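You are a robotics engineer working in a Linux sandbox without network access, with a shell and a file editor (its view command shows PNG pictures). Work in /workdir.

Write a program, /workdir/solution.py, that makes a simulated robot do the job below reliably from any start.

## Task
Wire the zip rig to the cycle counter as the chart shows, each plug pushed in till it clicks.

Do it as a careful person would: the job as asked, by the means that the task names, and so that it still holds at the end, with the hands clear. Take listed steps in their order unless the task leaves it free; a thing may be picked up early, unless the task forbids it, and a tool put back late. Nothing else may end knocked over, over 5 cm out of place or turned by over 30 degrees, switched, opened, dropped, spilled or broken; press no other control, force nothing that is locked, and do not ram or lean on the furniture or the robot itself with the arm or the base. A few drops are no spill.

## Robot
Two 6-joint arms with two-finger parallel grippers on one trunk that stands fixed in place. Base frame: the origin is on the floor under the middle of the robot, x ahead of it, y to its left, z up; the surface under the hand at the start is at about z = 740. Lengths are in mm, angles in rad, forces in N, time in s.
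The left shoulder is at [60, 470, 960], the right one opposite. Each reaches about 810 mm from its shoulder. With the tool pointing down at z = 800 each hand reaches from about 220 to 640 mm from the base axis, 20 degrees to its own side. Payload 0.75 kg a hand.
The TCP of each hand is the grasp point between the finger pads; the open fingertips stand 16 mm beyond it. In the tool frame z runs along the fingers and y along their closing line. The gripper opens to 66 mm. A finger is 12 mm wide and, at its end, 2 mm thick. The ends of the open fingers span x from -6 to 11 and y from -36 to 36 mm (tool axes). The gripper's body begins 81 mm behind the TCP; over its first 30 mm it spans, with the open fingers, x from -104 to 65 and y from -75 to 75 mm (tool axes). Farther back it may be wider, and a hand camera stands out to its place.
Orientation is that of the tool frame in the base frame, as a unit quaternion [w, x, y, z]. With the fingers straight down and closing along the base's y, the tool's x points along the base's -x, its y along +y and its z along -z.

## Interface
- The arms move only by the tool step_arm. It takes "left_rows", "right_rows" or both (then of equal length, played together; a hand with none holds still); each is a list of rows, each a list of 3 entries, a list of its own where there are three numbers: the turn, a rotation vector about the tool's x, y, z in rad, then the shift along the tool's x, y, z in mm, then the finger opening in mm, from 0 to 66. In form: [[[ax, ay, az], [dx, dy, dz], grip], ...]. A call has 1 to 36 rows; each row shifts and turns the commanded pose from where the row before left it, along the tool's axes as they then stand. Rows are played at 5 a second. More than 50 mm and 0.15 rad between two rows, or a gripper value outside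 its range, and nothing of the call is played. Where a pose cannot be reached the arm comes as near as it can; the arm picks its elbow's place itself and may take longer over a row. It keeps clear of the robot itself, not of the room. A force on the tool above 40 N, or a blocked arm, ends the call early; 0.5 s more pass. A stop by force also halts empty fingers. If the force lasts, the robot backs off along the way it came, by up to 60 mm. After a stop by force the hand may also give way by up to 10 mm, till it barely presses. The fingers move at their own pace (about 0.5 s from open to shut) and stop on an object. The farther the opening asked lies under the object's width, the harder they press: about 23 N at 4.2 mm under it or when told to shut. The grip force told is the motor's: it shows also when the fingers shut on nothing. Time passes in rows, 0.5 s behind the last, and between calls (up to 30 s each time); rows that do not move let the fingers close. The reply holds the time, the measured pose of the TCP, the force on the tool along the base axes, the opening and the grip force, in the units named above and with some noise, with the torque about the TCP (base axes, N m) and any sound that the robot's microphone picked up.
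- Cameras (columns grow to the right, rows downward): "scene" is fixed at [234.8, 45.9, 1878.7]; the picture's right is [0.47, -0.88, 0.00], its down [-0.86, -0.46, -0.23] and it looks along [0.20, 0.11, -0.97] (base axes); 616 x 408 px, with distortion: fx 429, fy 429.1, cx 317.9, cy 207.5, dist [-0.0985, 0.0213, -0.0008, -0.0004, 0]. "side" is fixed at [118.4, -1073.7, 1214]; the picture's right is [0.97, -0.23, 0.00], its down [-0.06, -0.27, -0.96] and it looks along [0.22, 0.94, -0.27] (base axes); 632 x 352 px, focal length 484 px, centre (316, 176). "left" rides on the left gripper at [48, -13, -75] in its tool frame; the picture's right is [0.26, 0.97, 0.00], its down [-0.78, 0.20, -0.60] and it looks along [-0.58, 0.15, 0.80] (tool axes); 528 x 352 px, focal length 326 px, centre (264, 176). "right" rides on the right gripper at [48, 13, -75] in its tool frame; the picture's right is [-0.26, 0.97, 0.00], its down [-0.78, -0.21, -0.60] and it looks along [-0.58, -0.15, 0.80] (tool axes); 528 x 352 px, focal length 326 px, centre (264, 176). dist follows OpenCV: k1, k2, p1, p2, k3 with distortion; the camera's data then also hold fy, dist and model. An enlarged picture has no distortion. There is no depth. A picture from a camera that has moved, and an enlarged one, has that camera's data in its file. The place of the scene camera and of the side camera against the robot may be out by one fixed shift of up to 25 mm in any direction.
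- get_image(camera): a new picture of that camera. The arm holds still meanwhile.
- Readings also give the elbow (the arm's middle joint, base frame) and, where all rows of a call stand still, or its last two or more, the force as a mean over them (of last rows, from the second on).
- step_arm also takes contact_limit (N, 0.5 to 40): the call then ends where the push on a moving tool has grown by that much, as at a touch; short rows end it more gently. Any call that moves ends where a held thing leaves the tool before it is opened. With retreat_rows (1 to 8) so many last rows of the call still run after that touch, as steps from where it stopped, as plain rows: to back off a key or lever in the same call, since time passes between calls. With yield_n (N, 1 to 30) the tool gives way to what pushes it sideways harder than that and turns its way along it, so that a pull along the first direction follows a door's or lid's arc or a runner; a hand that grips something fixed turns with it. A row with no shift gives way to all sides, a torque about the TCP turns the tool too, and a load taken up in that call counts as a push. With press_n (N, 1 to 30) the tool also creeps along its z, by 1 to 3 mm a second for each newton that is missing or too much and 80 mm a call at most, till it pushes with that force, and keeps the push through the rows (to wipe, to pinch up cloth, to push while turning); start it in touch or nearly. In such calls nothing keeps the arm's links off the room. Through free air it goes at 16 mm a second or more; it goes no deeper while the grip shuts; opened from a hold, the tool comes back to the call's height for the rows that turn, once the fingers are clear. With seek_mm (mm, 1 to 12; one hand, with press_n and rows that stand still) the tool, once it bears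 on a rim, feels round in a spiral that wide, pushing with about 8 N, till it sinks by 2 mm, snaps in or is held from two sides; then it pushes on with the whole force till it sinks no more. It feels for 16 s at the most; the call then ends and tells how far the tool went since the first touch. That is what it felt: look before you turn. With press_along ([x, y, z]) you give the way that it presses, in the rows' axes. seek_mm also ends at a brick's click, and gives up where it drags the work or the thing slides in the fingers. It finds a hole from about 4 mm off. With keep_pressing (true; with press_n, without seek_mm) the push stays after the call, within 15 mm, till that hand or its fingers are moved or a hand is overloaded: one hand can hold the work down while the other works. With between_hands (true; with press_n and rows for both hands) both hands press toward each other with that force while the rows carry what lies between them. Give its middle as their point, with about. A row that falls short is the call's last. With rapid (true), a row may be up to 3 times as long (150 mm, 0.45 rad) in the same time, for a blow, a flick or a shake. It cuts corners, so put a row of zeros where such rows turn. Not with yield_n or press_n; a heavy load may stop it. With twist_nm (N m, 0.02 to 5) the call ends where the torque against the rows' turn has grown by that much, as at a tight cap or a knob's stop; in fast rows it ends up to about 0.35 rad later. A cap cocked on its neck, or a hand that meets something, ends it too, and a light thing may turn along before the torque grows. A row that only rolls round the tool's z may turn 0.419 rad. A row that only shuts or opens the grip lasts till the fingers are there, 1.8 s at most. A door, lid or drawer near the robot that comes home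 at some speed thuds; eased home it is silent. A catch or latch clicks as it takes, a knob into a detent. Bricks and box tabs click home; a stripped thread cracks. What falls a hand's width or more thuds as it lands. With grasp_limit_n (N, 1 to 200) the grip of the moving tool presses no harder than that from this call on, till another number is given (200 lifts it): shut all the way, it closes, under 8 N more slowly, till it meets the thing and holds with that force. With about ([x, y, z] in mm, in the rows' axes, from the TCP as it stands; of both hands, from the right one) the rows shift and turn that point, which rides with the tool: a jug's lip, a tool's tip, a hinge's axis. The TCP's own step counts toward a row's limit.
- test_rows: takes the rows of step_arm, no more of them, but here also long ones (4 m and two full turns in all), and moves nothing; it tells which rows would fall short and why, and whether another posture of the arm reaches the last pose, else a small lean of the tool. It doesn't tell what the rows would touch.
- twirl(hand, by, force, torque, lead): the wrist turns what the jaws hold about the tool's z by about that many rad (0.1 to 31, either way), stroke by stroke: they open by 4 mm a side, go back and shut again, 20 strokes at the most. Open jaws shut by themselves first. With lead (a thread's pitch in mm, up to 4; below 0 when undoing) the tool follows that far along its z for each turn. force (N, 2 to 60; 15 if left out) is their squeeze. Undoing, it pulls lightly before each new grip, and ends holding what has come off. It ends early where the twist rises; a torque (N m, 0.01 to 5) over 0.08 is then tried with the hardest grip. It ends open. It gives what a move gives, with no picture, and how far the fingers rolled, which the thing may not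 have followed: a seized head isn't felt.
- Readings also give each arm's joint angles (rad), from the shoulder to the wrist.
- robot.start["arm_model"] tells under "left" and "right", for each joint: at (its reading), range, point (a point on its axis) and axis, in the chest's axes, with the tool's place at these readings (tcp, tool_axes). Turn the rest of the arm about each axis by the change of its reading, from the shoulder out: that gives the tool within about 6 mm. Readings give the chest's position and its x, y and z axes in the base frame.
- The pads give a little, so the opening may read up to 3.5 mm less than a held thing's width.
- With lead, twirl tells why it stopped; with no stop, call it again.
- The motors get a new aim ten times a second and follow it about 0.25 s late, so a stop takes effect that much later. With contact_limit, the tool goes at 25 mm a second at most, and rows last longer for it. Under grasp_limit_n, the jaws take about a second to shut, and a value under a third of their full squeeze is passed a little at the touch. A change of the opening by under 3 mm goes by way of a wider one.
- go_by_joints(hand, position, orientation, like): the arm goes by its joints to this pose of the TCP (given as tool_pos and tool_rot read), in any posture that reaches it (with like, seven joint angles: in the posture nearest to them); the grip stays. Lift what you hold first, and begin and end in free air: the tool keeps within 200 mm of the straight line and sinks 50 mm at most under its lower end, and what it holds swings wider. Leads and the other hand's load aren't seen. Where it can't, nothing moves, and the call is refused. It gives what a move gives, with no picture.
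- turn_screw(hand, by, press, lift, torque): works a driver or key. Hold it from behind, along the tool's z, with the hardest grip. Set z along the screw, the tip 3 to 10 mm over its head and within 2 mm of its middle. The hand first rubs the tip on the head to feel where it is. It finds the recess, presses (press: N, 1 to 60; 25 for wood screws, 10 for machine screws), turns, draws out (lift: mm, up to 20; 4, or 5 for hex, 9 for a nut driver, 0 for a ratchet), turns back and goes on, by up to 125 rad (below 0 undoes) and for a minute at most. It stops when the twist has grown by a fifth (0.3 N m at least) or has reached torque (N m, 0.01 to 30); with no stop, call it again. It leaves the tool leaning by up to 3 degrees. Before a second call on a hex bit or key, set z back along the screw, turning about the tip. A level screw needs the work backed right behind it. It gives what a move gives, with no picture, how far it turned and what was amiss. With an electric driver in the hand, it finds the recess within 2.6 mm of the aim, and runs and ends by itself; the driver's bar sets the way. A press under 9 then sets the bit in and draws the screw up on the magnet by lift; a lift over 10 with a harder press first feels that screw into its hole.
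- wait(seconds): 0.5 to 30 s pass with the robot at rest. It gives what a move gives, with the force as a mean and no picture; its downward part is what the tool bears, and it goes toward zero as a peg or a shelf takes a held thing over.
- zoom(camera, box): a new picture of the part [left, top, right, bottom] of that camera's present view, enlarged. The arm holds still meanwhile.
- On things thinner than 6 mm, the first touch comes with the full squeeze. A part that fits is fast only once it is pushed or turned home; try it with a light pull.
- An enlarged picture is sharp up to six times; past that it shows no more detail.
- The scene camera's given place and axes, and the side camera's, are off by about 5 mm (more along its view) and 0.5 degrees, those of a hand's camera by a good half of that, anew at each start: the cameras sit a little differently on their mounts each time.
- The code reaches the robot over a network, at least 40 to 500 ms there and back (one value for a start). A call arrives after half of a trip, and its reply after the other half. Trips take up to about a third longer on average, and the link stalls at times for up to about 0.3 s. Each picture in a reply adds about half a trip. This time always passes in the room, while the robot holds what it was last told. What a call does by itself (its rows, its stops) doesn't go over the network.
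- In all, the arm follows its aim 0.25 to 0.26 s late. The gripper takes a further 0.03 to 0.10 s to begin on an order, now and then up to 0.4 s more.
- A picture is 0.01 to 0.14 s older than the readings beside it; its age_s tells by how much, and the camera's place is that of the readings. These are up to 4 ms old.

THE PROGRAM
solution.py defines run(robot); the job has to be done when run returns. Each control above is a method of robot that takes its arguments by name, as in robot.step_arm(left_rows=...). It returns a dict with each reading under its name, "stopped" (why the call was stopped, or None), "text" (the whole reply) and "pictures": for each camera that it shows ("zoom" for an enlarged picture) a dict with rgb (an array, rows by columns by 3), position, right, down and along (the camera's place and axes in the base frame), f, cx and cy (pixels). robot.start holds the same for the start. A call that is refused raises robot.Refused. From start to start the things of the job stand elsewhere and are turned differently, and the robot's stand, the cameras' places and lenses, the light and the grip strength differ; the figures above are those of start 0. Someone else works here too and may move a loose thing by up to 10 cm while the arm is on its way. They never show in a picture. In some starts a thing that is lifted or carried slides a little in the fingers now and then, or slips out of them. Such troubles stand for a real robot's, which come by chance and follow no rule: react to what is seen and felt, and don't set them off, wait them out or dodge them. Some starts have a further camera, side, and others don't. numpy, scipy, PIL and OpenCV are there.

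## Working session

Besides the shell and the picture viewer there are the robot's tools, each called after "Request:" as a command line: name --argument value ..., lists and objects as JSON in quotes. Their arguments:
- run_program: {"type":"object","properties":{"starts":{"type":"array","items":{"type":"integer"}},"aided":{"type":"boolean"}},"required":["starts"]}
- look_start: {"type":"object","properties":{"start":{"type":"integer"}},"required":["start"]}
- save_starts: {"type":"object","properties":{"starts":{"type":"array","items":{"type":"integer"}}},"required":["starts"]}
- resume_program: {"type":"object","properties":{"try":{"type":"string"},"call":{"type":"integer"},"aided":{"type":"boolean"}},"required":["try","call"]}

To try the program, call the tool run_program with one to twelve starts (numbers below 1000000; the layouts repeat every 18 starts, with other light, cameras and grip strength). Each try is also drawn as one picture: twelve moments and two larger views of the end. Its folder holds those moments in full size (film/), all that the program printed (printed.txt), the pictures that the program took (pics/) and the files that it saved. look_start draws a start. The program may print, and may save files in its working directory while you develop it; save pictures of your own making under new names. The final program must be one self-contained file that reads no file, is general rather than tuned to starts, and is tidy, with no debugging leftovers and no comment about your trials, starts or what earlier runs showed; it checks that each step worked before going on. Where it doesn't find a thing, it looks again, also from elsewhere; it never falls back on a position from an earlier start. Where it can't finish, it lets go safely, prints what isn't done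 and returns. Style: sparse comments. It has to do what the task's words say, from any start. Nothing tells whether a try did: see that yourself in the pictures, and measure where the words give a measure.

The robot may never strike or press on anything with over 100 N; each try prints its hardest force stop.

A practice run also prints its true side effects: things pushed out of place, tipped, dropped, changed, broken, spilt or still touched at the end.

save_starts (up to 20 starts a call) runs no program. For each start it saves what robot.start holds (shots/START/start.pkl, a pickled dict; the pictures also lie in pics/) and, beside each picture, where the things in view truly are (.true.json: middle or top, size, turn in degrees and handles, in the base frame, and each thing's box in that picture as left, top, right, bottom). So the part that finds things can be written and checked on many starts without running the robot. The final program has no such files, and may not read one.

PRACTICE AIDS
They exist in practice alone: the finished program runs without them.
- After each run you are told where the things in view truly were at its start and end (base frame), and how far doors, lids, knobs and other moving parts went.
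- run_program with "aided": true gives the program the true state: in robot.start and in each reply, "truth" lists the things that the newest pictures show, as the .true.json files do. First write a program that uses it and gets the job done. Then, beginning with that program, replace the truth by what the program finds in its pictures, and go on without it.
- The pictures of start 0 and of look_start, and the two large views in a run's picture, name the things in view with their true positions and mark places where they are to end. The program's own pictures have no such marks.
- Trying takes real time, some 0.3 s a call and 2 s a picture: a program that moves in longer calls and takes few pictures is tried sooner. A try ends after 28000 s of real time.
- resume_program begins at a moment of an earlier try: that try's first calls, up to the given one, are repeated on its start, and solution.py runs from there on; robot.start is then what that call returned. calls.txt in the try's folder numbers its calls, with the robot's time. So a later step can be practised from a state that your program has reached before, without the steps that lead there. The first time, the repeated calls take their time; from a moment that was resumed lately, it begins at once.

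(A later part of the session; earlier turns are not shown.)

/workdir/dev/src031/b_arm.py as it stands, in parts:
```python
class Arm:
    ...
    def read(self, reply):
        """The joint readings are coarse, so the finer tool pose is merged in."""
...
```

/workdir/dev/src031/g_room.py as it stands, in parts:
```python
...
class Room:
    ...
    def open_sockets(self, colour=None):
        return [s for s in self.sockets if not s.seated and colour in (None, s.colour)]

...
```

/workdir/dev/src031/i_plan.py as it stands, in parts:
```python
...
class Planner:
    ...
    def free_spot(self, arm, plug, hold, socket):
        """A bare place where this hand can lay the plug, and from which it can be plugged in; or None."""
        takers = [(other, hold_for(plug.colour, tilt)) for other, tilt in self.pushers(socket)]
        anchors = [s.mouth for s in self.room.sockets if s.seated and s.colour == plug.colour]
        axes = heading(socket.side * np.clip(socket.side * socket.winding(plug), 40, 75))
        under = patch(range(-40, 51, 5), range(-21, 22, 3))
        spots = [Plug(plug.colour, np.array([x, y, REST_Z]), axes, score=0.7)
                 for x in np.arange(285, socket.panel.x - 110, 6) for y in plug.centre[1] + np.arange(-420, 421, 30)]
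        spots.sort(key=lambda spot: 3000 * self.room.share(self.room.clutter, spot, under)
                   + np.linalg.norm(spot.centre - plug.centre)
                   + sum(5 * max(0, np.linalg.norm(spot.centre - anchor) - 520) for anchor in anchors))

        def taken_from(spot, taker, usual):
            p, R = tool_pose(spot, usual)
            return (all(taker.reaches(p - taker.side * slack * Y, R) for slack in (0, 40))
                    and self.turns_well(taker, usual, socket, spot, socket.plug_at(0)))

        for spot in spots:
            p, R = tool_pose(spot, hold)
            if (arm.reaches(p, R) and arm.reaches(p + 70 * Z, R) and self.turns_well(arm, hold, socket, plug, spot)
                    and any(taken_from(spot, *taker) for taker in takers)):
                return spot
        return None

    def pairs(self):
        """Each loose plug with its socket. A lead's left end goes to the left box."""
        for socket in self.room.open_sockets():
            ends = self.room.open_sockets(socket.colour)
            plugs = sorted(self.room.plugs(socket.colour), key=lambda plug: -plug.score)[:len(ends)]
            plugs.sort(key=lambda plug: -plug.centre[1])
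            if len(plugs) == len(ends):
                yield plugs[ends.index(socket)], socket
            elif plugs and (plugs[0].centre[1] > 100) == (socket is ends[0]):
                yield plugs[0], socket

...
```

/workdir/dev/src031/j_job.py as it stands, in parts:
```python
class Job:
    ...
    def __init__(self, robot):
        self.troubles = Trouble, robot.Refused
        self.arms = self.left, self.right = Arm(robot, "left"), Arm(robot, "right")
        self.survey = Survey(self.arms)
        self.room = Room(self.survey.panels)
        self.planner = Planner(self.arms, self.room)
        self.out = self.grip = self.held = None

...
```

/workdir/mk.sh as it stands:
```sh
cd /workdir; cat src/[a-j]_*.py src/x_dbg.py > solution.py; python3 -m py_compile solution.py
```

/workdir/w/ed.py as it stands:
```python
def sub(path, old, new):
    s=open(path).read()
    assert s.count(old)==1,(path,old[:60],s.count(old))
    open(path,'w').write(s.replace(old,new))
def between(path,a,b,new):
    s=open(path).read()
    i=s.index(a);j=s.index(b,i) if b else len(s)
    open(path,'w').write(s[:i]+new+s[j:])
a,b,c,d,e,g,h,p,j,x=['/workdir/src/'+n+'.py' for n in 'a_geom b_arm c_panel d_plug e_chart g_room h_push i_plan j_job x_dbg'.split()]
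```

View /workdir/runs/031_start107/film.png

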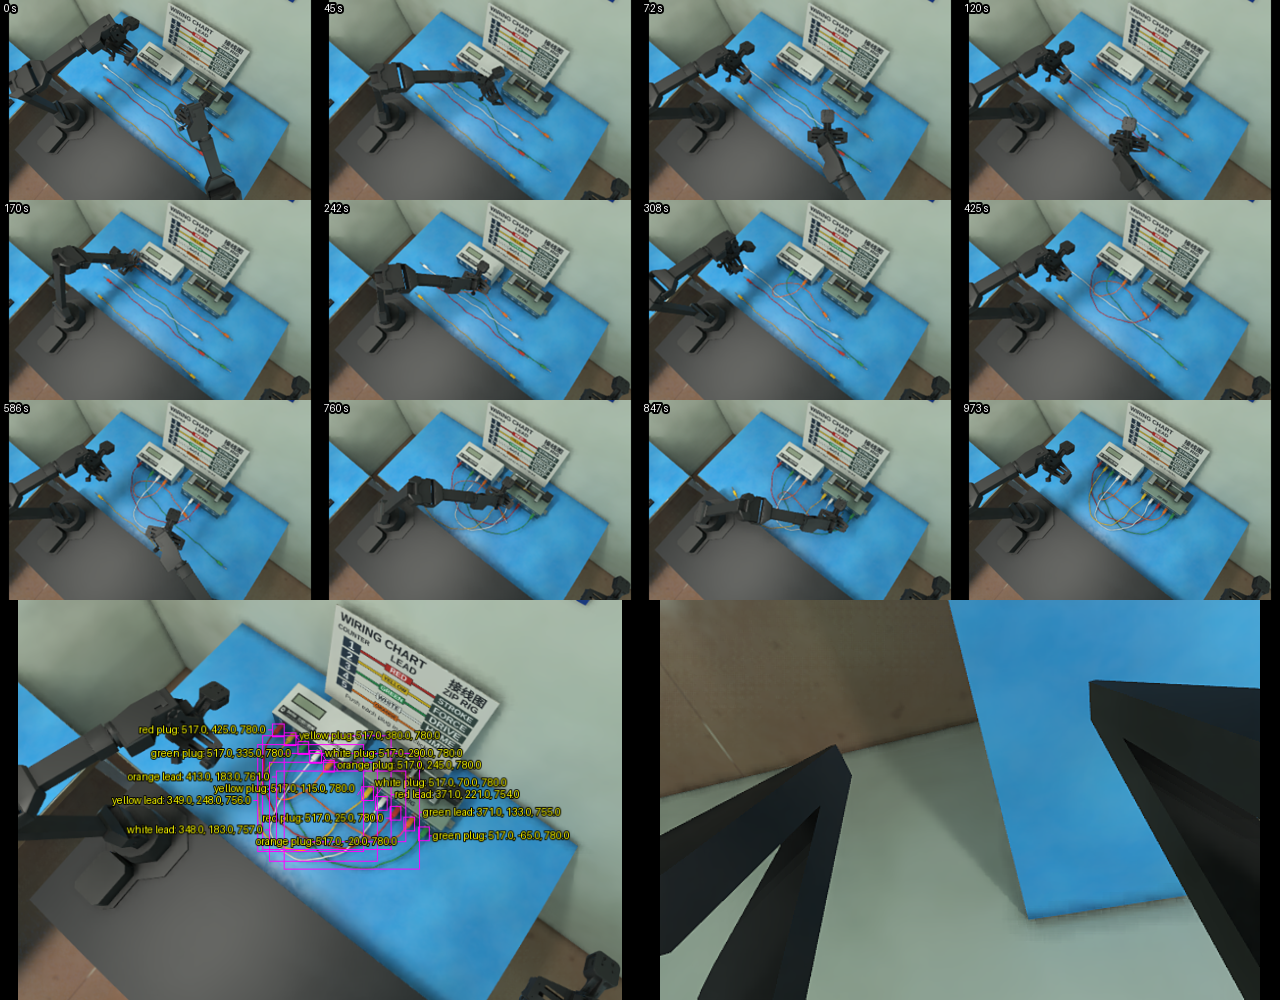

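```bash
cd /workdir; sed -n '/^\[279\]/,/^\[287\]/p;/^\[377\]/,/^\[386\]/p' runs/031_start107/log.txt | cut -c1-200; echo; sed -n '/^\[480\]/,/^\[530\]/p' runs/031_start116/log.txt | cut -c1-170; echo;  sed -n '/^\[253\]/,/^\[305\]/p' runs/031_start118/log.txt | cut -c1-170
```

```text
[279] grip left 0 [ 30. -15.] True 12.75 clutter 0.0 False
[280] pre 0.99 [ 195.3 -163.7  747.2] [ 0.4 -2.5  0.5] 0.48
[281] gap -0.56
[282] down [-0.2  0.9 -6. ] [-6.1 16.   3.1]
[282] !! yellow plug: the fingers didn't get down beside it
[287] == 3 white [380.4 587.7 746.8] 87 [513.7 287.9 780. ]
[377] grip left 0 [38. 15.] True 5.95 clutter 0.0 False
[378] pre 1.0 [426.1  49.8 747.1] [-1.1 -2.5  0.5] 2.46
[380] gap 173.26
[381] down [ 3.2  7.4 -6.5] [-5.4  9.6  8. ]
[381] !! orange plug: the fingers didn't get down beside it
[386] == 4 green [ 327.7 -233.7  746.7] -93 [512.8 -67.3 780. ]

[480]   ready [ 0.7 -0.6  0.7] [-1.1 -0.9  3.1] [ 0.5  0.4  2.  -0.5  0.4  0.9]
[481]   aim 5.0 f 0 -> -0.1 off [ 0.1 -1.8 -2.3] [ 0.3  0.6 -0.5] F [-15.4   5.4   3.9] w 13.0 lead 16
[482]   aim 2.9 f 0 -> -0.4 off [ 0.2 -1.4 -2.8] [ 0.4  0.7 -0.5] F [-8.2  0.3  2.4] w 13.0 lead 14
[483]   aim 2.6 f 2 -> -0.1 off [ 0.1 -1.6 -3.1] [ 0.5  0.2 -0.4] F [-1.5 -3.4  1.6] w 13.0 lead 19
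[484]   aim 2.9 f 4 -> -0.1 off [ 0.  -1.3 -3.2] [ 0.6  0.2 -0.7] F [-6.5 -3.2 -0.1] w 13.0 lead 25
[485]   aim 2.9 f 6 -> 0.1 off [-0.  -1.2 -3.8] [ 0.6 -0.1 -1. ] F [-3.3 -5.9 -1.1] w 12.9 lead 30
[486]   aim 3.1 f 8 -> 0.1 off [-0.  -1.1 -3.8] [ 0.4 -0.1 -0.9] F [-7.6 -7.1 -5. ] w 12.9 lead 36
[487]   aim 3.1 f 10 -> 0.4 off [-0.  -0.4 -3.5] [ 0.4 -0.1 -1.1] F [-8.9 -5.7 -4.5] w 12.9 lead 41
[488]   aim 3.4 f 12 -> 0.4 off [-0.  -0.2 -3.3] [ 0.4 -0.1 -1. ] F [-11.3  -7.   -6.9] w 12.9 lead 46
[489]   aim 0.4 f 0 -> -0.1 off [-0.   0.4 -2.8] [ 0.4  0.1 -0.5] F [ 5.4 -4.2 -4.4] w 12.9 lead 15
[491] covered 0.0
[491] hold 0.9 [ 1.  -0.1 -0.7] [ 0.  -2.1 -1.2] ring [ 0.  -0.1 -0.7]
[496]   ready [ 0.6 -0.   0.1] [-6.1  2.9  2.9] [ 0.5  0.5  1.9 -0.4  0.4  0.8]
[497]   aim 5.0 f 0 -> 3.1 off [ 0.1 -0.4  0.3] [-0.1  0.5  0.3] F [-11.8   5.    3.6] w 12.9 lead 17
[498]   aim 6.1 f 0 -> 6.2 off [-0.   0.5  0.4] [ 0.  -0.1 -0.2] F [-6.2  3.5  3.4] w 12.9 lead 13
[499]   aim 9.2 f 2 -> 10.9 off [-0.   0.4  0.4] [ 0.2 -0.1 -0.3] F [-10.2   3.8   3.1] w 12.9 lead 17
[500]   aim 13.9 f 2 -> 14.2 off [-0.   0.1  0.5] [ 0.2 -0.   0.2] F [-12.8   3.6   3.2] w 12.9 lead 17
[501]   aim 17.2 f 2 -> 17.7 off [-0.   0.1  0.4] [ 0.1 -0.1 -0.1] F [-12.5   3.6   4.9] w 12.9 lead 17
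[502]   aim 20.7 f 2 -> 18.9 off [ 0.   0.1 -0.1] [ 0.   0.  -0.1] F [-17.8   6.    6.5] w 12.9 lead 17
[503]   aim 21.9 f 4 -> 20.3 off [ 0.1  0.2 -0.4] [ 0.3  0.3 -0.5] F [-18.5   4.4   8.2] w 12.9 lead 22
[504]   aim 23.3 f 6 -> 23.1 off [ 0.  -0.2 -0.5] [ 0.2  0.1 -0.5] F [-18.6   3.2   3.5] w 12.9 lead 27
[505]   aim 26.1 f 6 -> 25.9 off [-0.   0.1 -0.8] [ 0.2 -0.1 -0.4] F [-20.    4.3   3.5] w 12.9 lead 27
[506]   aim 28.9 f 6 -> 28.2 off [ 0.  -0.1 -0.7] [-0.2  0.1  0.1] F [-18.9   3.8   2.9] w 12.9 lead 28
[507]   >> heard: snap
[507]   aim 30.2 f 6 -> 29.8 off [ 0.  -0.3 -0.8] [-0.2  0.   0.1] F [-20.1   3.9   3.8] w 12.9 lead 27
[508]   aim 30.5 f 6 -> 30.1 off [-0.  -0.3 -0.8] [-0.2  0.   0.1] F [-19.1   3.5   3.9] w 12.9 lead 26
[509]   aim 30.1 f 0 -> 30.1 off [-0.  -0.6 -0.7] [-0.2 -0.   0.4] F [ 1.4 -0.3 -0.7] w 12.9 lead 15
[512] == 0 yellow [ 305.  -334.7  746.8] -84 [524.2  19.4 780. ]
[515] swing left [ 0. -0.  0. -0. -0.  0.] None 695.2
[522] grip right 0 [30.  0.] True 2.83 clutter 0.0 False
[523] pre 1.0 [ 295.4 -262.8  746.1] [-1.8 -0.6 -0.4] -1.34
[525] gap 41.45
[526] down [ 0.7  0.5 -0.8] [0.4 3.  4. ]
[527] width 12.8
[528] roll 10 2.83 1
[531] covered 0.0
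[531] hold 1.0 [-1.4 -0.7  0.1] [ 0.  -0.1 -1.5] ring [-0.   0.4 -0.4]
[536]   ready [-0.4 -0.1 -0.7] [ 6.  10.3 -5.6] [ 1.   1.   1.  -0.5  0.8  1.2]
[537]   aim 5.0 f 0 -> 4.2 off [-0.   0.4 -0.1] [ 0.2 -0.1 -0. ] F [-10.3 -13.    3.1] w 12.8 lead 22
[538]   aim 7.2 f 0 -> 7.0 off [-0.   0.7 -0.2] [-0.1 -0.2  0. ] F [-11.5 -14.3   2.6] w 12.8 lead 19
[539]   aim 10.0 f 2 -> 10.0 off [-0.1  0.1 -0.6] [-0.1 -0.4  0.3] F [-13.  -11.4   2.5] w 12.7 lead 29
[540]   aim 13.0 f 2 -> 12.6 off [-0.1  0.1 -0.5] [-0.2 -0.4  0.2] F [-13.3 -13.2   3.1] w 12.7 lead 29
[541]   aim 15.6 f 2 -> 14.3 off [-0.   0.2 -0.3] [-0.  -0.3  0.2] F [-14.5 -14.2   2.4] w 12.7 lead 30
[542]   aim 17.3 f 4 -> 17.2 off [-0.   0.4 -0.2] [-0.4 -0.2  0.3] F [-11.1  -4.5   1.7] w 12.7 lead 43
[543]   aim 20.2 f 4 -> 17.7 off [-0.   0.5 -0.4] [-0.4 -0.2  0.3] F [-18.8 -15.6   3. ] w 12.7 lead 43
[544]   aim 20.7 f 6 -> 19.2 off [-0.   0.6 -0.3] [-0.5 -0.1  0.2] F [-21.6 -14.3   3.4] w 12.7 lead 58
[545]   aim 22.2 f 8 -> 21.4 off [-0.1  0.3 -0.2] [-0.4 -0.4  0.5] F [-17.6  -4.5   1.5] w 12.7 lead 74
[546]   aim 24.4 f 8 -> 24.2 off [-0.1  0.3 -0.5] [-0.2 -0.7  0.4] F [-26.1 -14.6   2.9] w 12.7 lead 74
[547]   aim 27.2 f 8 -> 26.9 off [-0.1  0.7 -0.4] [-0.2 -0.7  0.2] F [-25.7 -15.3   2.8] w 12.7 lead 74
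[548]   >> heard: snap
[548]   aim 29.9 f 8 -> 29.4 off [ 0.   0.5 -0.1] [-0.3 -0.1  0.6] F [-26.  -13.7   1.9] w 12.7 lead 75
[549]   aim 30.5 f 8 -> 29.5 off [ 0.   0.6 -0. ] [-0.3  0.   0.4] F [-26.1 -16.5   2.9] w 12.7 lead 73
[550]   aim 29.5 f 0 -> 29.6 off [0.2 0.4 0.5] [ 0.8  1.2 -0.7] F [-3.  -2.6 -1.5] w 12.7 lead 25
[556] swing right [-0. -0.  0.  0.  0. -0.] None 749.6
[560]    in socket red ['1.00/29.3', '0.91/29.8', '1.00/29.0', '0.92/29.3', '1.00/28.7', '0.90/28.7']
[560]    in socket yellow ['0.98/28.7', '0.90/29.4', '0.98/28.3', '0.89/28.4', '1.00/27.9', '0.87/28.0']
[560]    in socket green ['1.00/28.3', '0.99/28.9', '0.99/28.7', '0.98/28.5', '0.99/27.6', '0.97/28.0']
[560]    in socket white ['0.98/28.7', '0.85/28.8', '0.98/28.4', '0.81/28.3', '0.89/27.7', '0.84/27.7']
[560]    in socket orange ['0.99/28.8', '0.88/29.5', '0.98/28.4', '0.87/29.0', '1.00/28.2', '0.87/28.3']
[561] swing left [-0. -0. -0.  0. -0.  0.] None 755.8
[565]    in socket yellow ['0.95/29.7', '0.93/30.8', '0.96/29.3', '0.94/30.0', '0.95/29.4', '0.95/29.3']
[565]    in socket white ['0.89/29.2', '0.81/31.4', '0.90/28.8', '0.80/29.5', '0.82/28.4', '0.83/28.2']
[565]    in socket red ['1.00/29.1', '1.00/29.4', '1.00/28.8', '1.00/29.0', '1.00/28.3', '1.00/28.5']
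[565]    in socket orange ['1.00/28.9', '0.94/29.2', '1.00/28.3', '0.93/28.9', '0.96/28.0', '0.94/28.0']
[565]    in socket green ['0.99/29.7', '0.91/29.8', '0.99/29.4', '0.90/29.5', '0.99/28.7', '0.86/28.9']
[566] swing right [ 0. -0. -0. -0. -0.  0.] None 762.7
[566] !! All ten plugs are home.
[566] !! seated [True, True, True, True, True, True, True, True, True, True] cpu 26.12

[253]   ready [1.6 1.1 0.8] [-4.1 -7.2  3. ] [ 1.   0.9  1.2 -0.7  0.8  1.4]
[254]   aim 5.0 f 0 -> 3.6 off [ 0.1 -0.7 -0.4] [ 0.   0.1 -0.1] F [ -8.7 -11.6   2.8] w 12.6 lead 17
[255]   aim 6.6 f 0 -> 4.1 off [ 0.1 -0.4 -0.6] [ 0.   0.2 -0.1] F [ -9.1 -12.    2.5] w 12.6 lead 16
[256]   aim 7.1 f 2 -> 4.8 off [ 0.1 -0.2 -0.9] [-0.3  0.2  0.3] F [-10.3  -7.4   4.3] w 12.6 lead 25
[257]   aim 7.8 f 4 -> 5.0 off [ 0.  -0.1 -1. ] [-0.4  0.   0.3] F [-13.5  -5.6   4.1] w 12.6 lead 37
[258]   aim 8.0 f 6 -> 5.3 off [-0.1 -0.  -1.3] [-0.6 -0.2  0.3] F [-17.5  -7.4   3.3] w 12.6 lead 50
[259]   aim 8.3 f 8 -> 5.6 off [-0.1 -0.  -1.6] [-0.8 -0.4  0.5] F [-19.2  -2.4   3.6] w 12.6 lead 63
[260]   aim 8.6 f 10 -> 5.6 off [-0.1 -0.  -1.6] [-0.9 -0.4  0.7] F [-25.3  -7.9   3.9] w 12.6 lead 76
[261]   aim 8.6 f 12 -> 5.7 off [-0.1  0.3 -1.8] [-0.7 -0.5  0.5] F [-24.4   0.5   3.4] w 12.6 lead 89
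[262]   aim 5.7 f 0 -> 4.2 off [ 0.   0.2 -3.1] [-0.4  0.2  0.3] F [ 1.4  2.5 -2.7] w 12.6 lead 20
[264] covered 0.0
[264] hold 0.66 [-2.6  0.7  1.2] [-0.1 -7.3  1.4] ring [ 0.   0.  -0.1]
[269]   ready [ 0.7 -0.6 -0.8] [ 9.8 14.7 -5.9] [ 0.9  0.9  1.1 -0.5  0.9  1.2]
[270]   aim 5.0 f 0 -> 3.4 off [-0.   0.4  0.6] [ 0.  -0.1 -0.1] F [-10.3 -12.    2.2] w 12.6 lead 22
[271]   aim 6.4 f 0 -> 4.7 off [-0.   0.1  0.1] [ 0.  -0.1 -0.1] F [-10.8 -12.2   2.4] w 12.6 lead 17
[272]   aim 7.7 f 2 -> 9.0 off [-0.  -0.6 -0.3] [-0.1 -0.1  0.3] F [-11.4 -11.6   1.2] w 12.6 lead 27
[273]   aim 12.0 f 2 -> 12.1 off [-0.  -0.5 -0.4] [-0.2 -0.1  0.3] F [-13.8 -12.9   0.8] w 12.6 lead 28
[274]   aim 15.1 f 2 -> 13.8 off [ 0.  -0.3 -0.4] [-0.3  0.   0.2] F [-15.9 -14.7   2.3] w 12.6 lead 28
[275]   aim 16.8 f 4 -> 17.4 off [-0.1 -0.5 -0.4] [-0.2 -0.4  0.3] F [-14.7 -10.6   0. ] w 12.6 lead 40
[276]   aim 20.4 f 4 -> 19.8 off [-0.1 -0.4 -0.6] [-0.4 -0.5  0.1] F [-19.5 -13.5   1.3] w 12.6 lead 40
[277]   aim 22.8 f 4 -> 20.5 off [ 0.  -0.1 -0.3] [-0.4 -0.   0. ] F [-21.  -14.5   2.1] w 12.6 lead 41
[278]   aim 23.5 f 6 -> 21.8 off [ 0.  -0.3 -0.3] [-0.4  0.   0.2] F [-17.6  -6.7   2.8] w 12.6 lead 54
[279]   aim 24.8 f 8 -> 24.8 off [-0.1 -0.8 -0.7] [-0.4 -0.4  0.4] F [-16.4  -4.5   0.7] w 12.6 lead 67
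[280]   aim 27.8 f 8 -> 29.3 off [-0.2 -0.6 -0.8] [-0.1 -0.8  0.2] F [-24.5 -12.5  -0.1] w 12.6 lead 68
[281]   >> heard: snap
[281]   aim 31.3 f 8 -> 31.8 off [-0.1 -0.3 -0.6] [-0.6 -0.5  0.2] F [-25.  -15.1   1.5] w 12.6 lead 67
[282]   aim 31.8 f 0 -> 31.4 off [0.1 0.1 0. ] [ 0.5  0.6 -0.7] F [ 2.6  2.5 -1.7] w 12.6 lead 26
[285] == 0 yellow [ 219.7 -103.7  746.6] -93 [520.3  66.  780. ]
[290] swing right [ 0. -0. -0.  0. -0.  0.] None 427.6
[293] grip left 0 [ 22. -15.] True 5.27 clutter 0.0 False
[294] pre 0.96 [ 219.1 -108.1  747.1] [-0.8 -4.5  0.3] 0.12
[297] gap 8.3
[298] down [-0.9  0.  -2. ] [-3.9 14.3  6. ]
[299] width 13.0
[300] roll 0 1.62 1
[303] covered 0.0
[303] hold 0.95 [-1.2 -0.5 -0.4] [-0.  -0.5  0.1] ring [-0.   0.9 -0.9]
[308]   ready [1.5 0.4 1.7] [ 1.4 -0.2 -4.8] [ 0.9  0.8  1.2 -0.5  0.8  1.1]
[309]   aim 5.0 f 0 -> -0.4 off [ 0.1 -3.6 -0.4] [ 0.1  0.1 -0.4] F [-11.5  11.6   3.9] w 12.9 lead 16
[310]   aim 2.6 f 0 -> -0.4 off [ 0.1 -3.8 -0.6] [ 0.1  0.1 -0.5] F [ 0.  -4.4  3. ] w 12.9 lead 15
[311]   aim 2.6 f 2 -> -0.4 off [ 0.  -3.1 -2.7] [ 0.  -0.1 -0.7] F [-1.1 -7.  -0.4] w 12.9 lead 25
[312]   aim 2.6 f 4 -> -0.3 off [-0.1 -1.6 -3.2] [ 0.4 -0.3 -0.7] F [-5.3 -5.6 -1. ] w 12.9 lead 39
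[313]   aim 2.7 f 6 -> 1.2 off [-0.2  0.9 -2.7] [ 1.1 -0.7 -0.8] F [-9.8 -4.   0.6] w 12.9 lead 52
[314]   aim 4.2 f 8 -> 7.8 off [-0.4  2.5 -0.3] [ 0.7 -1.4 -0.9] F [-11.4  -1.7  -4.1] w 13.0 lead 63
[315]   aim 10.8 f 2 -> 11.6 off [-0.   0.3  0.4] [0.2 0.  0.3] F [-13.   11.5   3.7] w 13.0 lead 24
[316]   aim 14.6 f 2 -> 15.8 off [-0.   0.6  0.4] [-0.  -0.1  0.1] F [-13.5  11.4   3.5] w 13.0 lead 23
[317]   aim 18.8 f 2 -> 18.0 off [0.  0.1 0.7] [0.2 0.2 0.1] F [-17.   15.    5.2] w 12.9 lead 23
[318]   aim 21.0 f 2 -> 19.1 off [ 0.1 -0.2  0.2] [0.2 0.3 0.2] F [-19.4  16.2   6.1] w 12.9 lead 23
[319]   aim 22.1 f 4 -> 21.6 off [0.  0.1 0.3] [0.3 0.2 0. ] F [-19.   12.4   6.8] w 12.9 lead 34
[320]   aim 24.6 f 4 -> 24.0 off [-0.   0.3  0.1] [ 0.5  0.1 -0.1] F [-21.1  14.8   5.6] w 12.9 lead 34
[321]   aim 27.0 f 4 -> 25.8 off [-0.   0.2  0.1] [ 0.4 -0.1 -0.2] F [-18.1  10.9   6.5] w 12.9 lead 34
[322]   >> heard: snap
[322]   aim 28.8 f 6 -> 28.9 off [-0.1  0.5 -0. ] [ 0.4 -0.4 -0.3] F [-22.9  13.7   6.6] w 12.9 lead 46
[323]   aim 30.5 f 6 -> 29.4 off [-0.1  0.5 -0.3] [ 0.4 -0.3 -0.1] F [-28.9  16.7   8.4] w 12.9 lead 45
[324]   aim 29.4 f 0 -> 29.7 off [-0.  -0.6  0.4] [-0.4  0.   0.2] F [ 0.  -1.8  1.8] w 12.9 lead 20
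[327] == 3 orange [ 439.2 -249.9  746.8] -114 [522.2 -69.  780. ]
[330] swing left [ 0. -0.  0. -0. -0.  0.] None 484.8
[336] grip right 0 [30.  0.] True 1.47 clutter 0.0 False
[337] pre 0.97 [ 446.6 -268.6  747.2] [-0.1 -1.3  0.4] -0.47
[338] gap 191.06
[339] down [ 0.6 -0.1 -0.8] [0.6 1.6 3.2]
[340] width 12.7
[341] roll 0 1.47 1
[344] covered 0.0
[344] hold 0.98 [ 0.8 -0.9 -0.4] [-0.  -0.6  0.1] ring [ 0.  -0.1 -0.2]
[347]   ready [-0.1  0.2  0.3] [-7.8 -9.9  2.2] [ 0.9  0.8  1.4 -0.6  0.7  1.3]
[348]   aim 5.0 f 0 -> 4.2 off [ 0.   0.1 -0. ] [-0.1  0.  -0.1] F [ -9.  -10.2   2.4] w 12.6 lead 19
[349]   aim 7.2 f 0 -> 6.4 off [-0.   0.5 -0.3] [-0.1 -0.1 -0.1] F [-8.7 -8.8  3.3] w 12.6 lead 15
[350]   aim 9.4 f 2 -> 10.3 off [-0.  -0.1 -0.2] [-0.1 -0.1  0.5] F [-8.5 -5.2  2.2] w 12.6 lead 24
[351]   aim 13.3 f 2 -> 11.5 off [-0.  -0.2 -0.1] [-0.2 -0.1  0.6] F [-13.1 -10.5   2.8] w 12.6 lead 24
[352]   aim 14.5 f 4 -> 16.3 off [-0.1 -0.1 -0.4] [-0.5 -0.3  0.4] F [-12.6  -8.4   0.9] w 12.6 lead 34
[353]   aim 19.3 f 4 -> 18.8 off [-0.   0.2 -0.4] [-0.7 -0.2  0.2] F [-17.6 -10.2   2.7] w 12.6 lead 34
[354]   aim 21.8 f 4 -> 19.2 off [-0.   0.1 -0.4] [-0.6 -0.2  0.1] F [-19.4 -12.4   5.3] w 12.6 lead 35
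[355]   aim 22.2 f 6 -> 22.3 off [-0.  -0.1 -0.3] [-0.1 -0.2  0.3] F [-15.3  -5.9   3.3] w 12.6 lead 46
[356]   aim 25.3 f 6 -> 24.1 off [-0.1  0.2 -0.5] [-0.1 -0.3  0.2] F [-20.5 -11.3   2.4] w 12.6 lead 46
[357]   aim 27.1 f 8 -> 27.6 off [-0.1 -0.3 -0.3] [-0.3 -0.4  0.6] F [-22.3  -8.7   3. ] w 12.6 lead 58
[358]   >> heard: snap
[358]   aim 30.6 f 8 -> 29.9 off [-0.  -0.1 -0.2] [-0.4 -0.3  0.3] F [-24.7 -11.9   2.9] w 12.6 lead 58
[359]   aim 30.5 f 8 -> 29.9 off [-0.   0.  -0.2] [-0.3 -0.2  0.2] F [-24.1  -9.7   3.1] w 12.6 lead 56
[360]   aim 29.9 f 0 -> 29.6 off [0.1 0.3 0.2] [ 0.6  0.4 -0.6] F [ 0.  -0.2 -1.2] w 12.6 lead 20
[363] == 4 green [ 381.4 -185.   747. ] -130 [ 522.8 -114.   780. ]
[370] grip right 0 [ 30. -15.] True 4.3 clutter 0.0 False
[371] pre 0.97 [ 333.3 -179.5  747.2] [-2.1 -1.6  0.3] 0.48
[373] gap 134.85
[374] down [-0.5 -0.3 -0.5] [ 8.8  8.3 -4.9]
[375] width 12.9
[376] roll 0 1.31 1
[379] covered 0.0
[379] hold 0.87 [-0.1 -0.9  0.3] [-0.  -0.4  0.2] ring [ 0.  -0.2 -0.5]
[384]   ready [ 0.5  0.4 -0.7] [ 6.3  6.  -5.1] [ 0.8  0.7  1.6 -0.6  0.6  1.3]
[385]   aim 5.0 f 0 -> 2.7 off [0.  0.5 0.2] [-0.2  0.1  0.1] F [-8.2 -7.9  2.9] w 12.8 lead 17
[386]   aim 5.7 f 0 -> 3.3 off [0.  0.3 0.5] [-0.2  0.1  0.1] F [-8.6 -7.8  3.2] w 12.8 lead 13
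[387]   aim 6.3 f 2 -> 7.0 off [-0.  -0.1  0.2] [-0.  -0.2  0.3] F [-9.3 -6.3  2. ] w 12.8 lead 19
[388]   aim 10.0 f 2 -> 10.2 off [-0.   0.2 -0.2] [-0.1 -0.2  0.3] F [-9.8 -9.   1.6] w 12.8 lead 19
[389]   aim 13.2 f 2 -> 11.4 off [-0.   0.2 -0. ] [-0.2 -0.1  0.3] F [-13.9  -9.3   3.3] w 12.8 lead 20
[390]   aim 14.4 f 4 -> 15.2 off [-0.1 -0.1 -0.2] [-0.5 -0.3  0.6] F [-12.3  -6.8   1.2] w 12.8 lead 28
[391]   aim 18.2 f 4 -> 17.4 off [-0.  -0.   0.1] [-0.5 -0.1  0.4] F [-14.9  -8.7   2.6] w 12.8 lead 28
[392]   aim 20.4 f 4 -> 18.3 off [-0.   0.2 -0.2] [-0.4 -0.   0.3] F [-16.5  -9.3   4.8] w 12.8 lead 28
[393]   aim 21.3 f 6 -> 19.8 off [-0.   0.3 -0.1] [-0.3 -0.2  0.1] F [-15.3  -3.3   4.9] w 12.8 lead 37
[394]   aim 22.8 f 8 -> 22.4 off [-0.1  0.2 -0.2] [-0.3 -0.3  0.6] F [-20.7  -7.1   3.6] w 12.8 lead 47
[395]   aim 25.4 f 8 -> 25.4 off [-0.1 -0.2 -0.3] [-0.2 -0.3  0.5] F [-21.3  -7.3   2.7] w 12.8 lead 47
[396]   >> heard: snap
[396]   aim 28.4 f 8 -> 28.3 off [-0.1  0.   0. ] [-0.2 -0.3  0.5] F [-21.   -7.6   2.2] w 12.8 lead 47
[397]   aim 30.5 f 8 -> 29.7 off [-0.   0.1  0. ] [-0.2 -0.2  0.5] F [-23.2  -8.6   3.4] w 12.8 lead 47
[398]   aim 29.7 f 0 -> 29.8 off [0.1 0.6 0.4] [ 0.6  0.5 -0.7] F [ 2.7  3.4 -2.2] w 12.8 lead 18
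[401] == 2 green [285.5 321.2 747. ] 123 [515.2 286.6 780. ]
[404] swing right [ 0. -0. -0.  0.  0.  0.] None 593.7
[411] grip left 0 [30.  8.] True 2.33 clutter 0.0 False
[412] pre 0.92 [243.6 358.8 746.2] [-1.4  2.2 -0.9] -0.33
[414] gap 18.26
[415] down [-0.4 -0.5 -0.4] [ 0.9 -2.7  3.5]
[416] width 12.5
[417] roll 0 0.73 1
[420] covered 0.0
[420] hold 0.86 [ 1.  -0.3 -2.2] [0.  0.5 0.1] ring [ 0.   0.3 -0.3]
[425]   ready [-0.2 -0.2 -0.1] [-0.7 -1.6  2.1] [ 0.6  0.4  2.1 -1.1  0.3  1.5]
[426]   aim 5.0 f 0 -> 4.5 off [ 0.   0.7 -0.8] [ 0.2  0.2 -0.2] F [-7.2  3.4  2.6] w 12.4 lead 16
[427]   aim 7.5 f 0 -> 6.0 off [ 0.1  0.5 -0.2] [ 0.2  0.3 -0.2] F [-6.8  2.6  2.7] w 12.4 lead 11
[428]   aim 9.0 f 2 -> 8.9 off [-0.1  1.1 -0.3] [ 0.2 -0.2 -0.2] F [-8.7  2.1  2.5] w 12.4 lead 14
[429]   aim 11.9 f 2 -> 11.5 off [-0.   0.9 -0.6] [ 0.1 -0.1 -0.2] F [-9.1  2.9  2.5] w 12.4 lead 15
[430]   aim 14.5 f 2 -> 13.4 off [-0.   1.1 -0.6] [ 0.2  0.  -0.2] F [-11.7   3.6   4.4] w 12.4 lead 15
[431]   aim 16.4 f 4 -> 16.9 off [-0.   0.9 -0.4] [ 0.3  0.1 -0.4] F [-7.6  3.   4.9] w 12.4 lead 19
[432]   aim 19.9 f 4 -> 19.5 off [ 0.   1.1 -0.4] [ 0.3  0.2 -0.1] F [-13.8   4.4   5.8] w 12.4 lead 19
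[433]   aim 22.5 f 4 -> 20.6 off [ 0.1  0.8 -0.2] [ 0.3  0.3 -0. ] F [-17.1   5.9   7.2] w 12.4 lead 19
[434]   aim 23.6 f 6 -> 21.5 off [ 0.1  1.  -0.4] [0.2 0.4 0.1] F [-19.6   4.7   7.8] w 12.4 lead 22
[435]   aim 24.5 f 8 -> 25.6 off [-0.1  1.5 -0.8] [ 0.5 -0.4 -0.4] F [-13.    0.    6.1] w 12.4 lead 26
[436]   aim 28.6 f 8 -> 28.6 off [-0.   1.3 -0.7] [ 0.3 -0.1 -0.2] F [-17.2   3.2   3.9] w 12.4 lead 27
[437]   >> heard: snap
[437]   aim 30.6 f 8 -> 30.5 off [-0.   1.1 -0.6] [ 0.2 -0.  -0.1] F [-17.6   3.7   4.9] w 12.4 lead 26
[438]   aim 30.5 f 8 -> 31.0 off [-0.   1.3 -0.6] [ 0.2 -0.  -0.1] F [-17.2   3.7   5.2] w 12.4 lead 24
[439]   aim 31.0 f 0 -> 31.4 off [-0.   0.2 -0.3] [-0.3  0.   0.6] F [ 2.3 -1.  -3.7] w 12.4 lead 14
[442] == 0 red [339.9 496.8 746.6] 89 [514.  376.6 780. ]
[449] grip left 0 [22.  0.] True 1.46 clutter 0.0 False
[450] pre 1.0 [340.6 495.  745.5] [-0.8  3.2 -1.1] 1.14
[452] gap 97.07
[453] down [0.  1.2 0.4] [-1.2 -1.2  4.6]
[454] width 12.6
[455] roll 10 1.2 1
[458] covered 0.0
[458] hold 0.87 [-0.  -0.1 -0.6] [-0.  -3.7  0.6] ring [-0.   1.  -0.6]
[463]   ready [-0.2  0.1 -0.8] [ 8.  -3.  -5.3] [ 0.4  0.4  2.  -0.6  0.5  0.8]
[464]   aim 5.0 f 0 -> 3.5 off [ 0.   0.5 -0.6] [0.1 0.1 0.1] F [-8.6  2.7  2.1] w 12.6 lead 16
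[465]   aim 6.5 f 0 -> 5.8 off [-0.   0.3 -0.5] [ 0.  -0.   0.2] F [-8.1  2.7  2. ] w 12.6 lead 11
[466]   aim 8.8 f 2 -> 8.5 off [ 0.   1.2 -0.3] [-0.1  0.2 -0.2] F [-8.7  2.3  0.9] w 12.6 lead 14
[467]   aim 11.5 f 2 -> 10.2 off [-0.1  1.2 -0.7] [ 0.2 -0.1 -0.3] F [-9.9  3.8  2.3] w 12.6 lead 14
[468]   aim 13.2 f 4 -> 13.0 off [-0.   1.  -0.7] [ 0.3 -0.  -0.1] F [-9.9  1.3  2.6] w 12.6 lead 18
[469]   aim 16.0 f 4 -> 15.8 off [-0.1  1.  -0.6] [ 0.2 -0.2 -0.1] F [-13.1   2.6   2. ] w 12.6 lead 18
[470]   aim 18.8 f 4 -> 17.3 off [-0.   0.9 -0.7] [ 0.1 -0.1 -0. ] F [-15.5   3.7   2.8] w 12.6 lead 19
[471]   aim 20.3 f 6 -> 18.4 off [ 0.1  1.4 -0.2] [ 0.1  0.5 -0. ] F [-17.7   2.9   3. ] w 12.6 lead 22
[472]   aim 21.4 f 8 -> 20.0 off [ 0.   1.6 -0.4] [ 0.4  0.2 -0.2] F [-17.9   2.3   6.4] w 12.6 lead 25
[473]   aim 23.0 f 10 -> 21.7 off [-0.   1.5 -0.4] [ 0.4  0.1 -0.3] F [-21.3   3.6   3.9] w 12.6 lead 29
[474]   aim 24.7 f 12 -> 24.3 off [-0.1  1.6 -0.7] [ 0.4 -0.3 -0.2] F [-24.    3.    4.2] w 12.6 lead 32
[475]   aim 27.3 f 12 -> 27.5 off [-0.2  1.6 -0.7] [ 0.4 -0.5 -0.4] F [-26.6   3.8   4.1] w 12.6 lead 33
[476]   >> heard: snap
[476]   aim 30.5 f 12 -> 30.0 off [-0.1  1.4 -0.6] [ 0.3 -0.3 -0.3] F [-26.8   3.5   4.6] w 12.6 lead 33
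[477]   aim 30.5 f 12 -> 30.2 off [-0.1  1.5 -0.6] [ 0.1 -0.2 -0.3] F [-27.2   3.7   6.8] w 12.6 lead 31
[478]   aim 30.2 f 0 -> 29.8 off [ 0.1 -0.3 -0.3] [-0.7  0.1  1.1] F [ 0.9  2.1 -4.9] w 12.6 lead 16
[481] == 1 yellow [242.3 534.6 746.6] 88 [514.6 331.6 780. ]
[488] grip left 0 [22. 15.] True 3.99 clutter 0.0 False
[489] pre 0.76 [241.9 535.4 746.9] [0.  1.2 0.1] 0.19
[490] gap 23.24
[491] down [ 0.9  0.9 -0.6] [-0.1 -2.7  4.9]
[492] width 12.9
[493] roll 0 0.73 1
[496] covered 0.0
[496] hold 0.98 [ 2.1 -0.6  1.8] [-0.  -2.7  0.9] ring [-0.   1.2 -0.4]
[499]   ready [ 0.1 -0.3  0. ] [-7.4  1.9  2.1] [ 0.4  0.4  2.  -0.4  0.4  0.7]
[500]   aim 5.0 f 0 -> 4.0 off [ 0.  -0.1 -0. ] [ 0.1  0.1 -0.2] F [-8.1  2.1  2.4] w 12.9 lead 16
[501]   aim 7.0 f 0 -> 6.9 off [-0.  -0.1 -0.3] [ 0.1 -0.  -0.3] F [-8.2  3.   2.4] w 12.9 lead 11
[502]   aim 9.9 f 2 -> 10.1 off [-0.   0.4 -0.6] [-0.  -0.2 -0.1] F [-10.6   2.7   2. ] w 12.9 lead 15
[503]   aim 13.1 f 2 -> 12.4 off [-0.   0.4 -0.4] [-0.  -0.  -0.3] F [-11.5   2.5   3.1] w 12.9 lead 15
[504]   aim 15.4 f 2 -> 13.7 off [ 0.   0.3 -0.1] [-0.   0.1 -0.2] F [-12.    2.3   2. ] w 12.9 lead 15
[505]   aim 16.7 f 4 -> 16.7 off [-0.1  0.7 -0.4] [ 0.1 -0.2 -0.1] F [-9.9  1.1  4.3] w 12.9 lead 19
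[506]   aim 19.7 f 4 -> 17.4 off [-0.   0.4 -0.3] [ 0.1 -0.1  0.1] F [-15.7   2.5   3.7] w 12.9 lead 19
[507]   aim 20.4 f 6 -> 19.4 off [ 0.   0.8 -0.3] [ 0.3  0.2 -0.1] F [-13.9   0.6   6.3] w 12.9 lead 23
[508]   aim 22.4 f 8 -> 21.2 off [-0.   1.2 -0.3] [ 0.2  0.  -0.2] F [-19.6   2.5   5.8] w 12.9 lead 27
[509]   aim 24.2 f 10 -> 24.2 off [-0.1  1.1 -0.3] [ 0.4 -0.3 -0.2] F [-20.2   2.6   5.8] w 12.9 lead 31
[510]   aim 27.2 f 10 -> 27.5 off [-0.1  1.  -0.3] [ 0.3 -0.3 -0.1] F [-22.    2.5   3.6] w 12.9 lead 31
[511]   >> heard: snap
[511]   aim 30.5 f 10 -> 29.6 off [-0.   1.  -0.2] [ 0.2 -0.1 -0.1] F [-24.7   3.    4.7] w 12.9 lead 32
[512]   aim 30.5 f 10 -> 29.7 off [-0.   1.  -0.3] [ 0.2 -0.  -0.1] F [-25.3   3.2   6.1] w 12.9 lead 30
[513]   aim 29.7 f 0 -> 29.3 off [ 0.1 -0.2  0.2] [-0.5  0.4  0.6] F [-0.6 -0.2 -4.4] w 12.9 lead 13
[520]    in socket red ['1.00/30.3', '0.89/30.4', '1.00/30.0', '0.91/30.0', '0.91/29.2', '0.91/29.1']
[520]    in socket yellow ['0.99/29.1', '0.89/29.9', '0.99/28.8', '0.94/29.1', '0.95/28.3', '0.93/28.2']
[520]    in socket green ['0.98/30.0', '0.99/30.2', '0.97/29.6', '0.99/29.7', '0.97/29.2', '0.99/29.3']
[520]    in socket white ['0.98/29.5', '0.86/30.3', '0.98/29.2', '0.88/29.5', '0.91/28.5', '0.86/28.8']
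[520]    in socket orange ['0.99/29.7', '0.99/31.1', '1.00/29.5', '0.98/30.2', '1.00/29.1', '0.98/29.1']
[521] swing left [ 0. -0.  0. -0. -0. -0.] None 761.2
[525]    in socket yellow ['1.00/30.2', '1.00/30.8', '0.99/29.7', '1.00/30.5', '1.00/29.3', '0.98/29.8']
[525]    in socket white ['0.84/29.6', '0.83/31.1', '0.85/29.3', '0.84/29.7', '0.85/29.0', '0.86/29.1']
[525]    in socket red ['0.99/29.6', '0.99/29.7', '1.00/29.1', '0.99/29.3', '1.00/28.6', '1.00/28.9']
[525]    in socket orange ['0.99/29.6', '0.94/30.0', '0.99/29.1', '0.94/29.5', '0.95/28.3', '0.94/28.5']
[525]    in socket green ['1.00/29.8', '0.96/30.1', '1.00/29.6', '0.94/29.7', '1.00/29.1', '0.93/29.1']
[526] swing right [ 0. -0. -0. -0. -0.  0.] None 769.6
[526] !! All ten plugs are home.
[526] !! seated [True, True, True, True, True, True, True, True, True, True] cpu 24.42
```

```bash
cd /workdir; for s in 100 102 111 113 116 118 122 125 132; do echo "--- $s"; grep "grip .*False [0-9]\|spot\|laid\|!!\|revisit" runs/031_start$s/log.txt | cut -c1-150; done
```

```text
--- 100
[246] !! red plug: stopped in row 2 (right hand): the force on the tool passed its limit at 40 N (the readings are from after the stop); the commanded
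[453] grip left 0 [-10.   8.] False 10.27 clutter 0.0 False
[458] spot [309.  537.3 747. ] 75.0
[462] laid [-0.8 -0.4  1.2] 13.0 [-1.6  0.   4. ]
[508] !! All ten plugs are home.
[508] !! seated [True, True, True, True, True, True, True, True, True, True] cpu 23.83
--- 102
[410] !! green plug: it isn't where it was seen
[421] grip left 32 [0. 0.] False 10.0 clutter 0.0 False
[430] spot [369.  329.2 747. ] 75.0
[434] laid [-2.2  1.   1.2] 4.5 [-2.3 -1.   6.2]
[517] !! All ten plugs are home.
[517] !! seated [True, True, True, True, True, True, True, True, True, True] cpu 26.09
--- 111
[261] grip right 0 [  0. -15.] False 11.0 clutter 0.0 False
[266] spot [ 285.  -147.2  747. ] -75.0
[270] laid [0.9 2.7 3.4] 13.1 [-3.2 -3.6  3.4]
[517] !! All ten plugs are home.
[517] !! seated [True, True, True, True, True, True, True, True, True, True] cpu 25.54
--- 113
[220] grip right 0 [ 10. -18.] False 12.27 clutter 0.0 False
[225] spot [ 285.  -274.7  747. ] -75.0
[229] laid [0.2 0.4 3.8] 12.8 [-6.5 -6.2  7.3]
[503] !! All ten plugs are home.
[503] !! seated [True, True, True, True, True, True, True, True, True, True] cpu 26.12
--- 116
[109] grip left 0 [  0. -15.] False 11.0 clutter 0.0 False
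[115] spot [411.  510.2 747. ] 75.0
[119] laid [-1.7 -1.1  0.5] 13.1 [-1.6 -0.4  1.6]
[280] grip right -29 [15. 18.] False 14.6 clutter 0.0 False
[288] spot [ 405.  -227.1  747. ] -51.05
[292] laid [-0.2 -0.1  0.4] 2.7 [1.5 0.3 4.8]
[566] !! All ten plugs are home.
[566] !! seated [True, True, True, True, True, True, True, True, True, True] cpu 26.12
--- 118
[218] grip right 32 [0. 0.] False 10.0 clutter 0.0 False
[226] spot [ 387.  -147.4  747. ] -75.0
[230] laid [ 0.3 -0.1  1.7] 4.9 [-7.2 -4.8  3. ]
[526] !! All ten plugs are home.
[526] !! seated [True, True, True, True, True, True, True, True, True, True] cpu 24.42
--- 122
[323] grip right 0 [ 0. -8.] False 9.6 clutter 0.0 False
[328] spot [ 291.  -135.7  747. ] -75.0
[332] laid [-0.2 -0.1  2.1] 13.0 [ 0.9 -0.1  4.3]
[498] !! All ten plugs are home.
[498] !! seated [True, True, True, True, True, True, True, True, True, True] cpu 23.45
--- 125
[103] grip left 0 [  0. -18.] False 11.6 clutter 0.0 False
[108] spot [351. 611. 747.] 75.0
[112] laid [-1.2  0.2  1.2] 13.1 [-1.6 -2.3  6.2]
[311] grip right 0 [0. 0.] False 8.0 clutter 0.0 False
[316] spot [ 285.  -145.8  747. ] -75.0
[320] laid [ 1.  -1.   1.1] 12.8 [1.1 1.2 3.5]
[485] grip left 0 [-10.  18.] False 13.61 clutter 0.01 False
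[490] spot [285.  419.7 747. ] 67.56
[494] laid [ 0.8 -0.5  3.3] 13.3 [-3.8  1.   9.3]
[543] !! All ten plugs are home.
[543] !! seated [True, True, True, True, True, True, True, True, True, True] cpu 26.42
--- 132
[501] !! All ten plugs are home.
[501] !! seated [True, True, True, True, True, True, True, True, True, True] cpu 23.65
```

```bash
cd /workdir; cat > /tmp/e1.py <<'EOF'
exec(open('w/ed.py').read())
sub(p,"""                 for x in np.arange(285, socket.panel.x - 110, 6) for y in plug.centre[1] + np.arange(-420, 421, 30)]
""","""                 for x in np.arange(285, socket.panel.x - 110, 6)
                 for y in plug.centre[1] + np.arange(-420, 421, 30) if abs(y) < 630]
""")
sub(p,"""        for socket in self.room.open_sockets():
            ends = self.room.open_sockets(socket.colour)
""","""        middle = np.mean([panel.y for panel in self.room.panels])
        for socket in self.room.open_sockets():
            ends = self.room.open_sockets(socket.colour)
""")
sub(p,"plugs[0].centre[1] > 100","plugs[0].centre[1] > middle")
sub(j,"""        self.troubles = Trouble, robot.Refused
""","""        self.troubles = Trouble, robot.Refused, np.linalg.LinAlgError, cv2.error
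""")
EOF
python3 /tmp/e1.py && sh mk.sh && diff -r src dev/src031
```

```text
diff -r src/i_plan.py dev/src031/i_plan.py
98,99c98
<                  for x in np.arange(285, socket.panel.x - 110, 6)
<                  for y in plug.centre[1] + np.arange(-420, 421, 30) if abs(y) < 630]
---
>                  for x in np.arange(285, socket.panel.x - 110, 6) for y in plug.centre[1] + np.arange(-420, 421, 30)]
118d116
<         middle = np.mean([panel.y for panel in self.room.panels])
125c123
<             elif plugs and (plugs[0].centre[1] > middle) == (socket is ends[0]):
---
>             elif plugs and (plugs[0].centre[1] > 100) == (socket is ends[0]):
diff -r src/j_job.py dev/src031/j_job.py
7c7
<         self.troubles = Trouble, robot.Refused, np.linalg.LinAlgError, cv2.error
---
>         self.troubles = Trouble, robot.Refused
```

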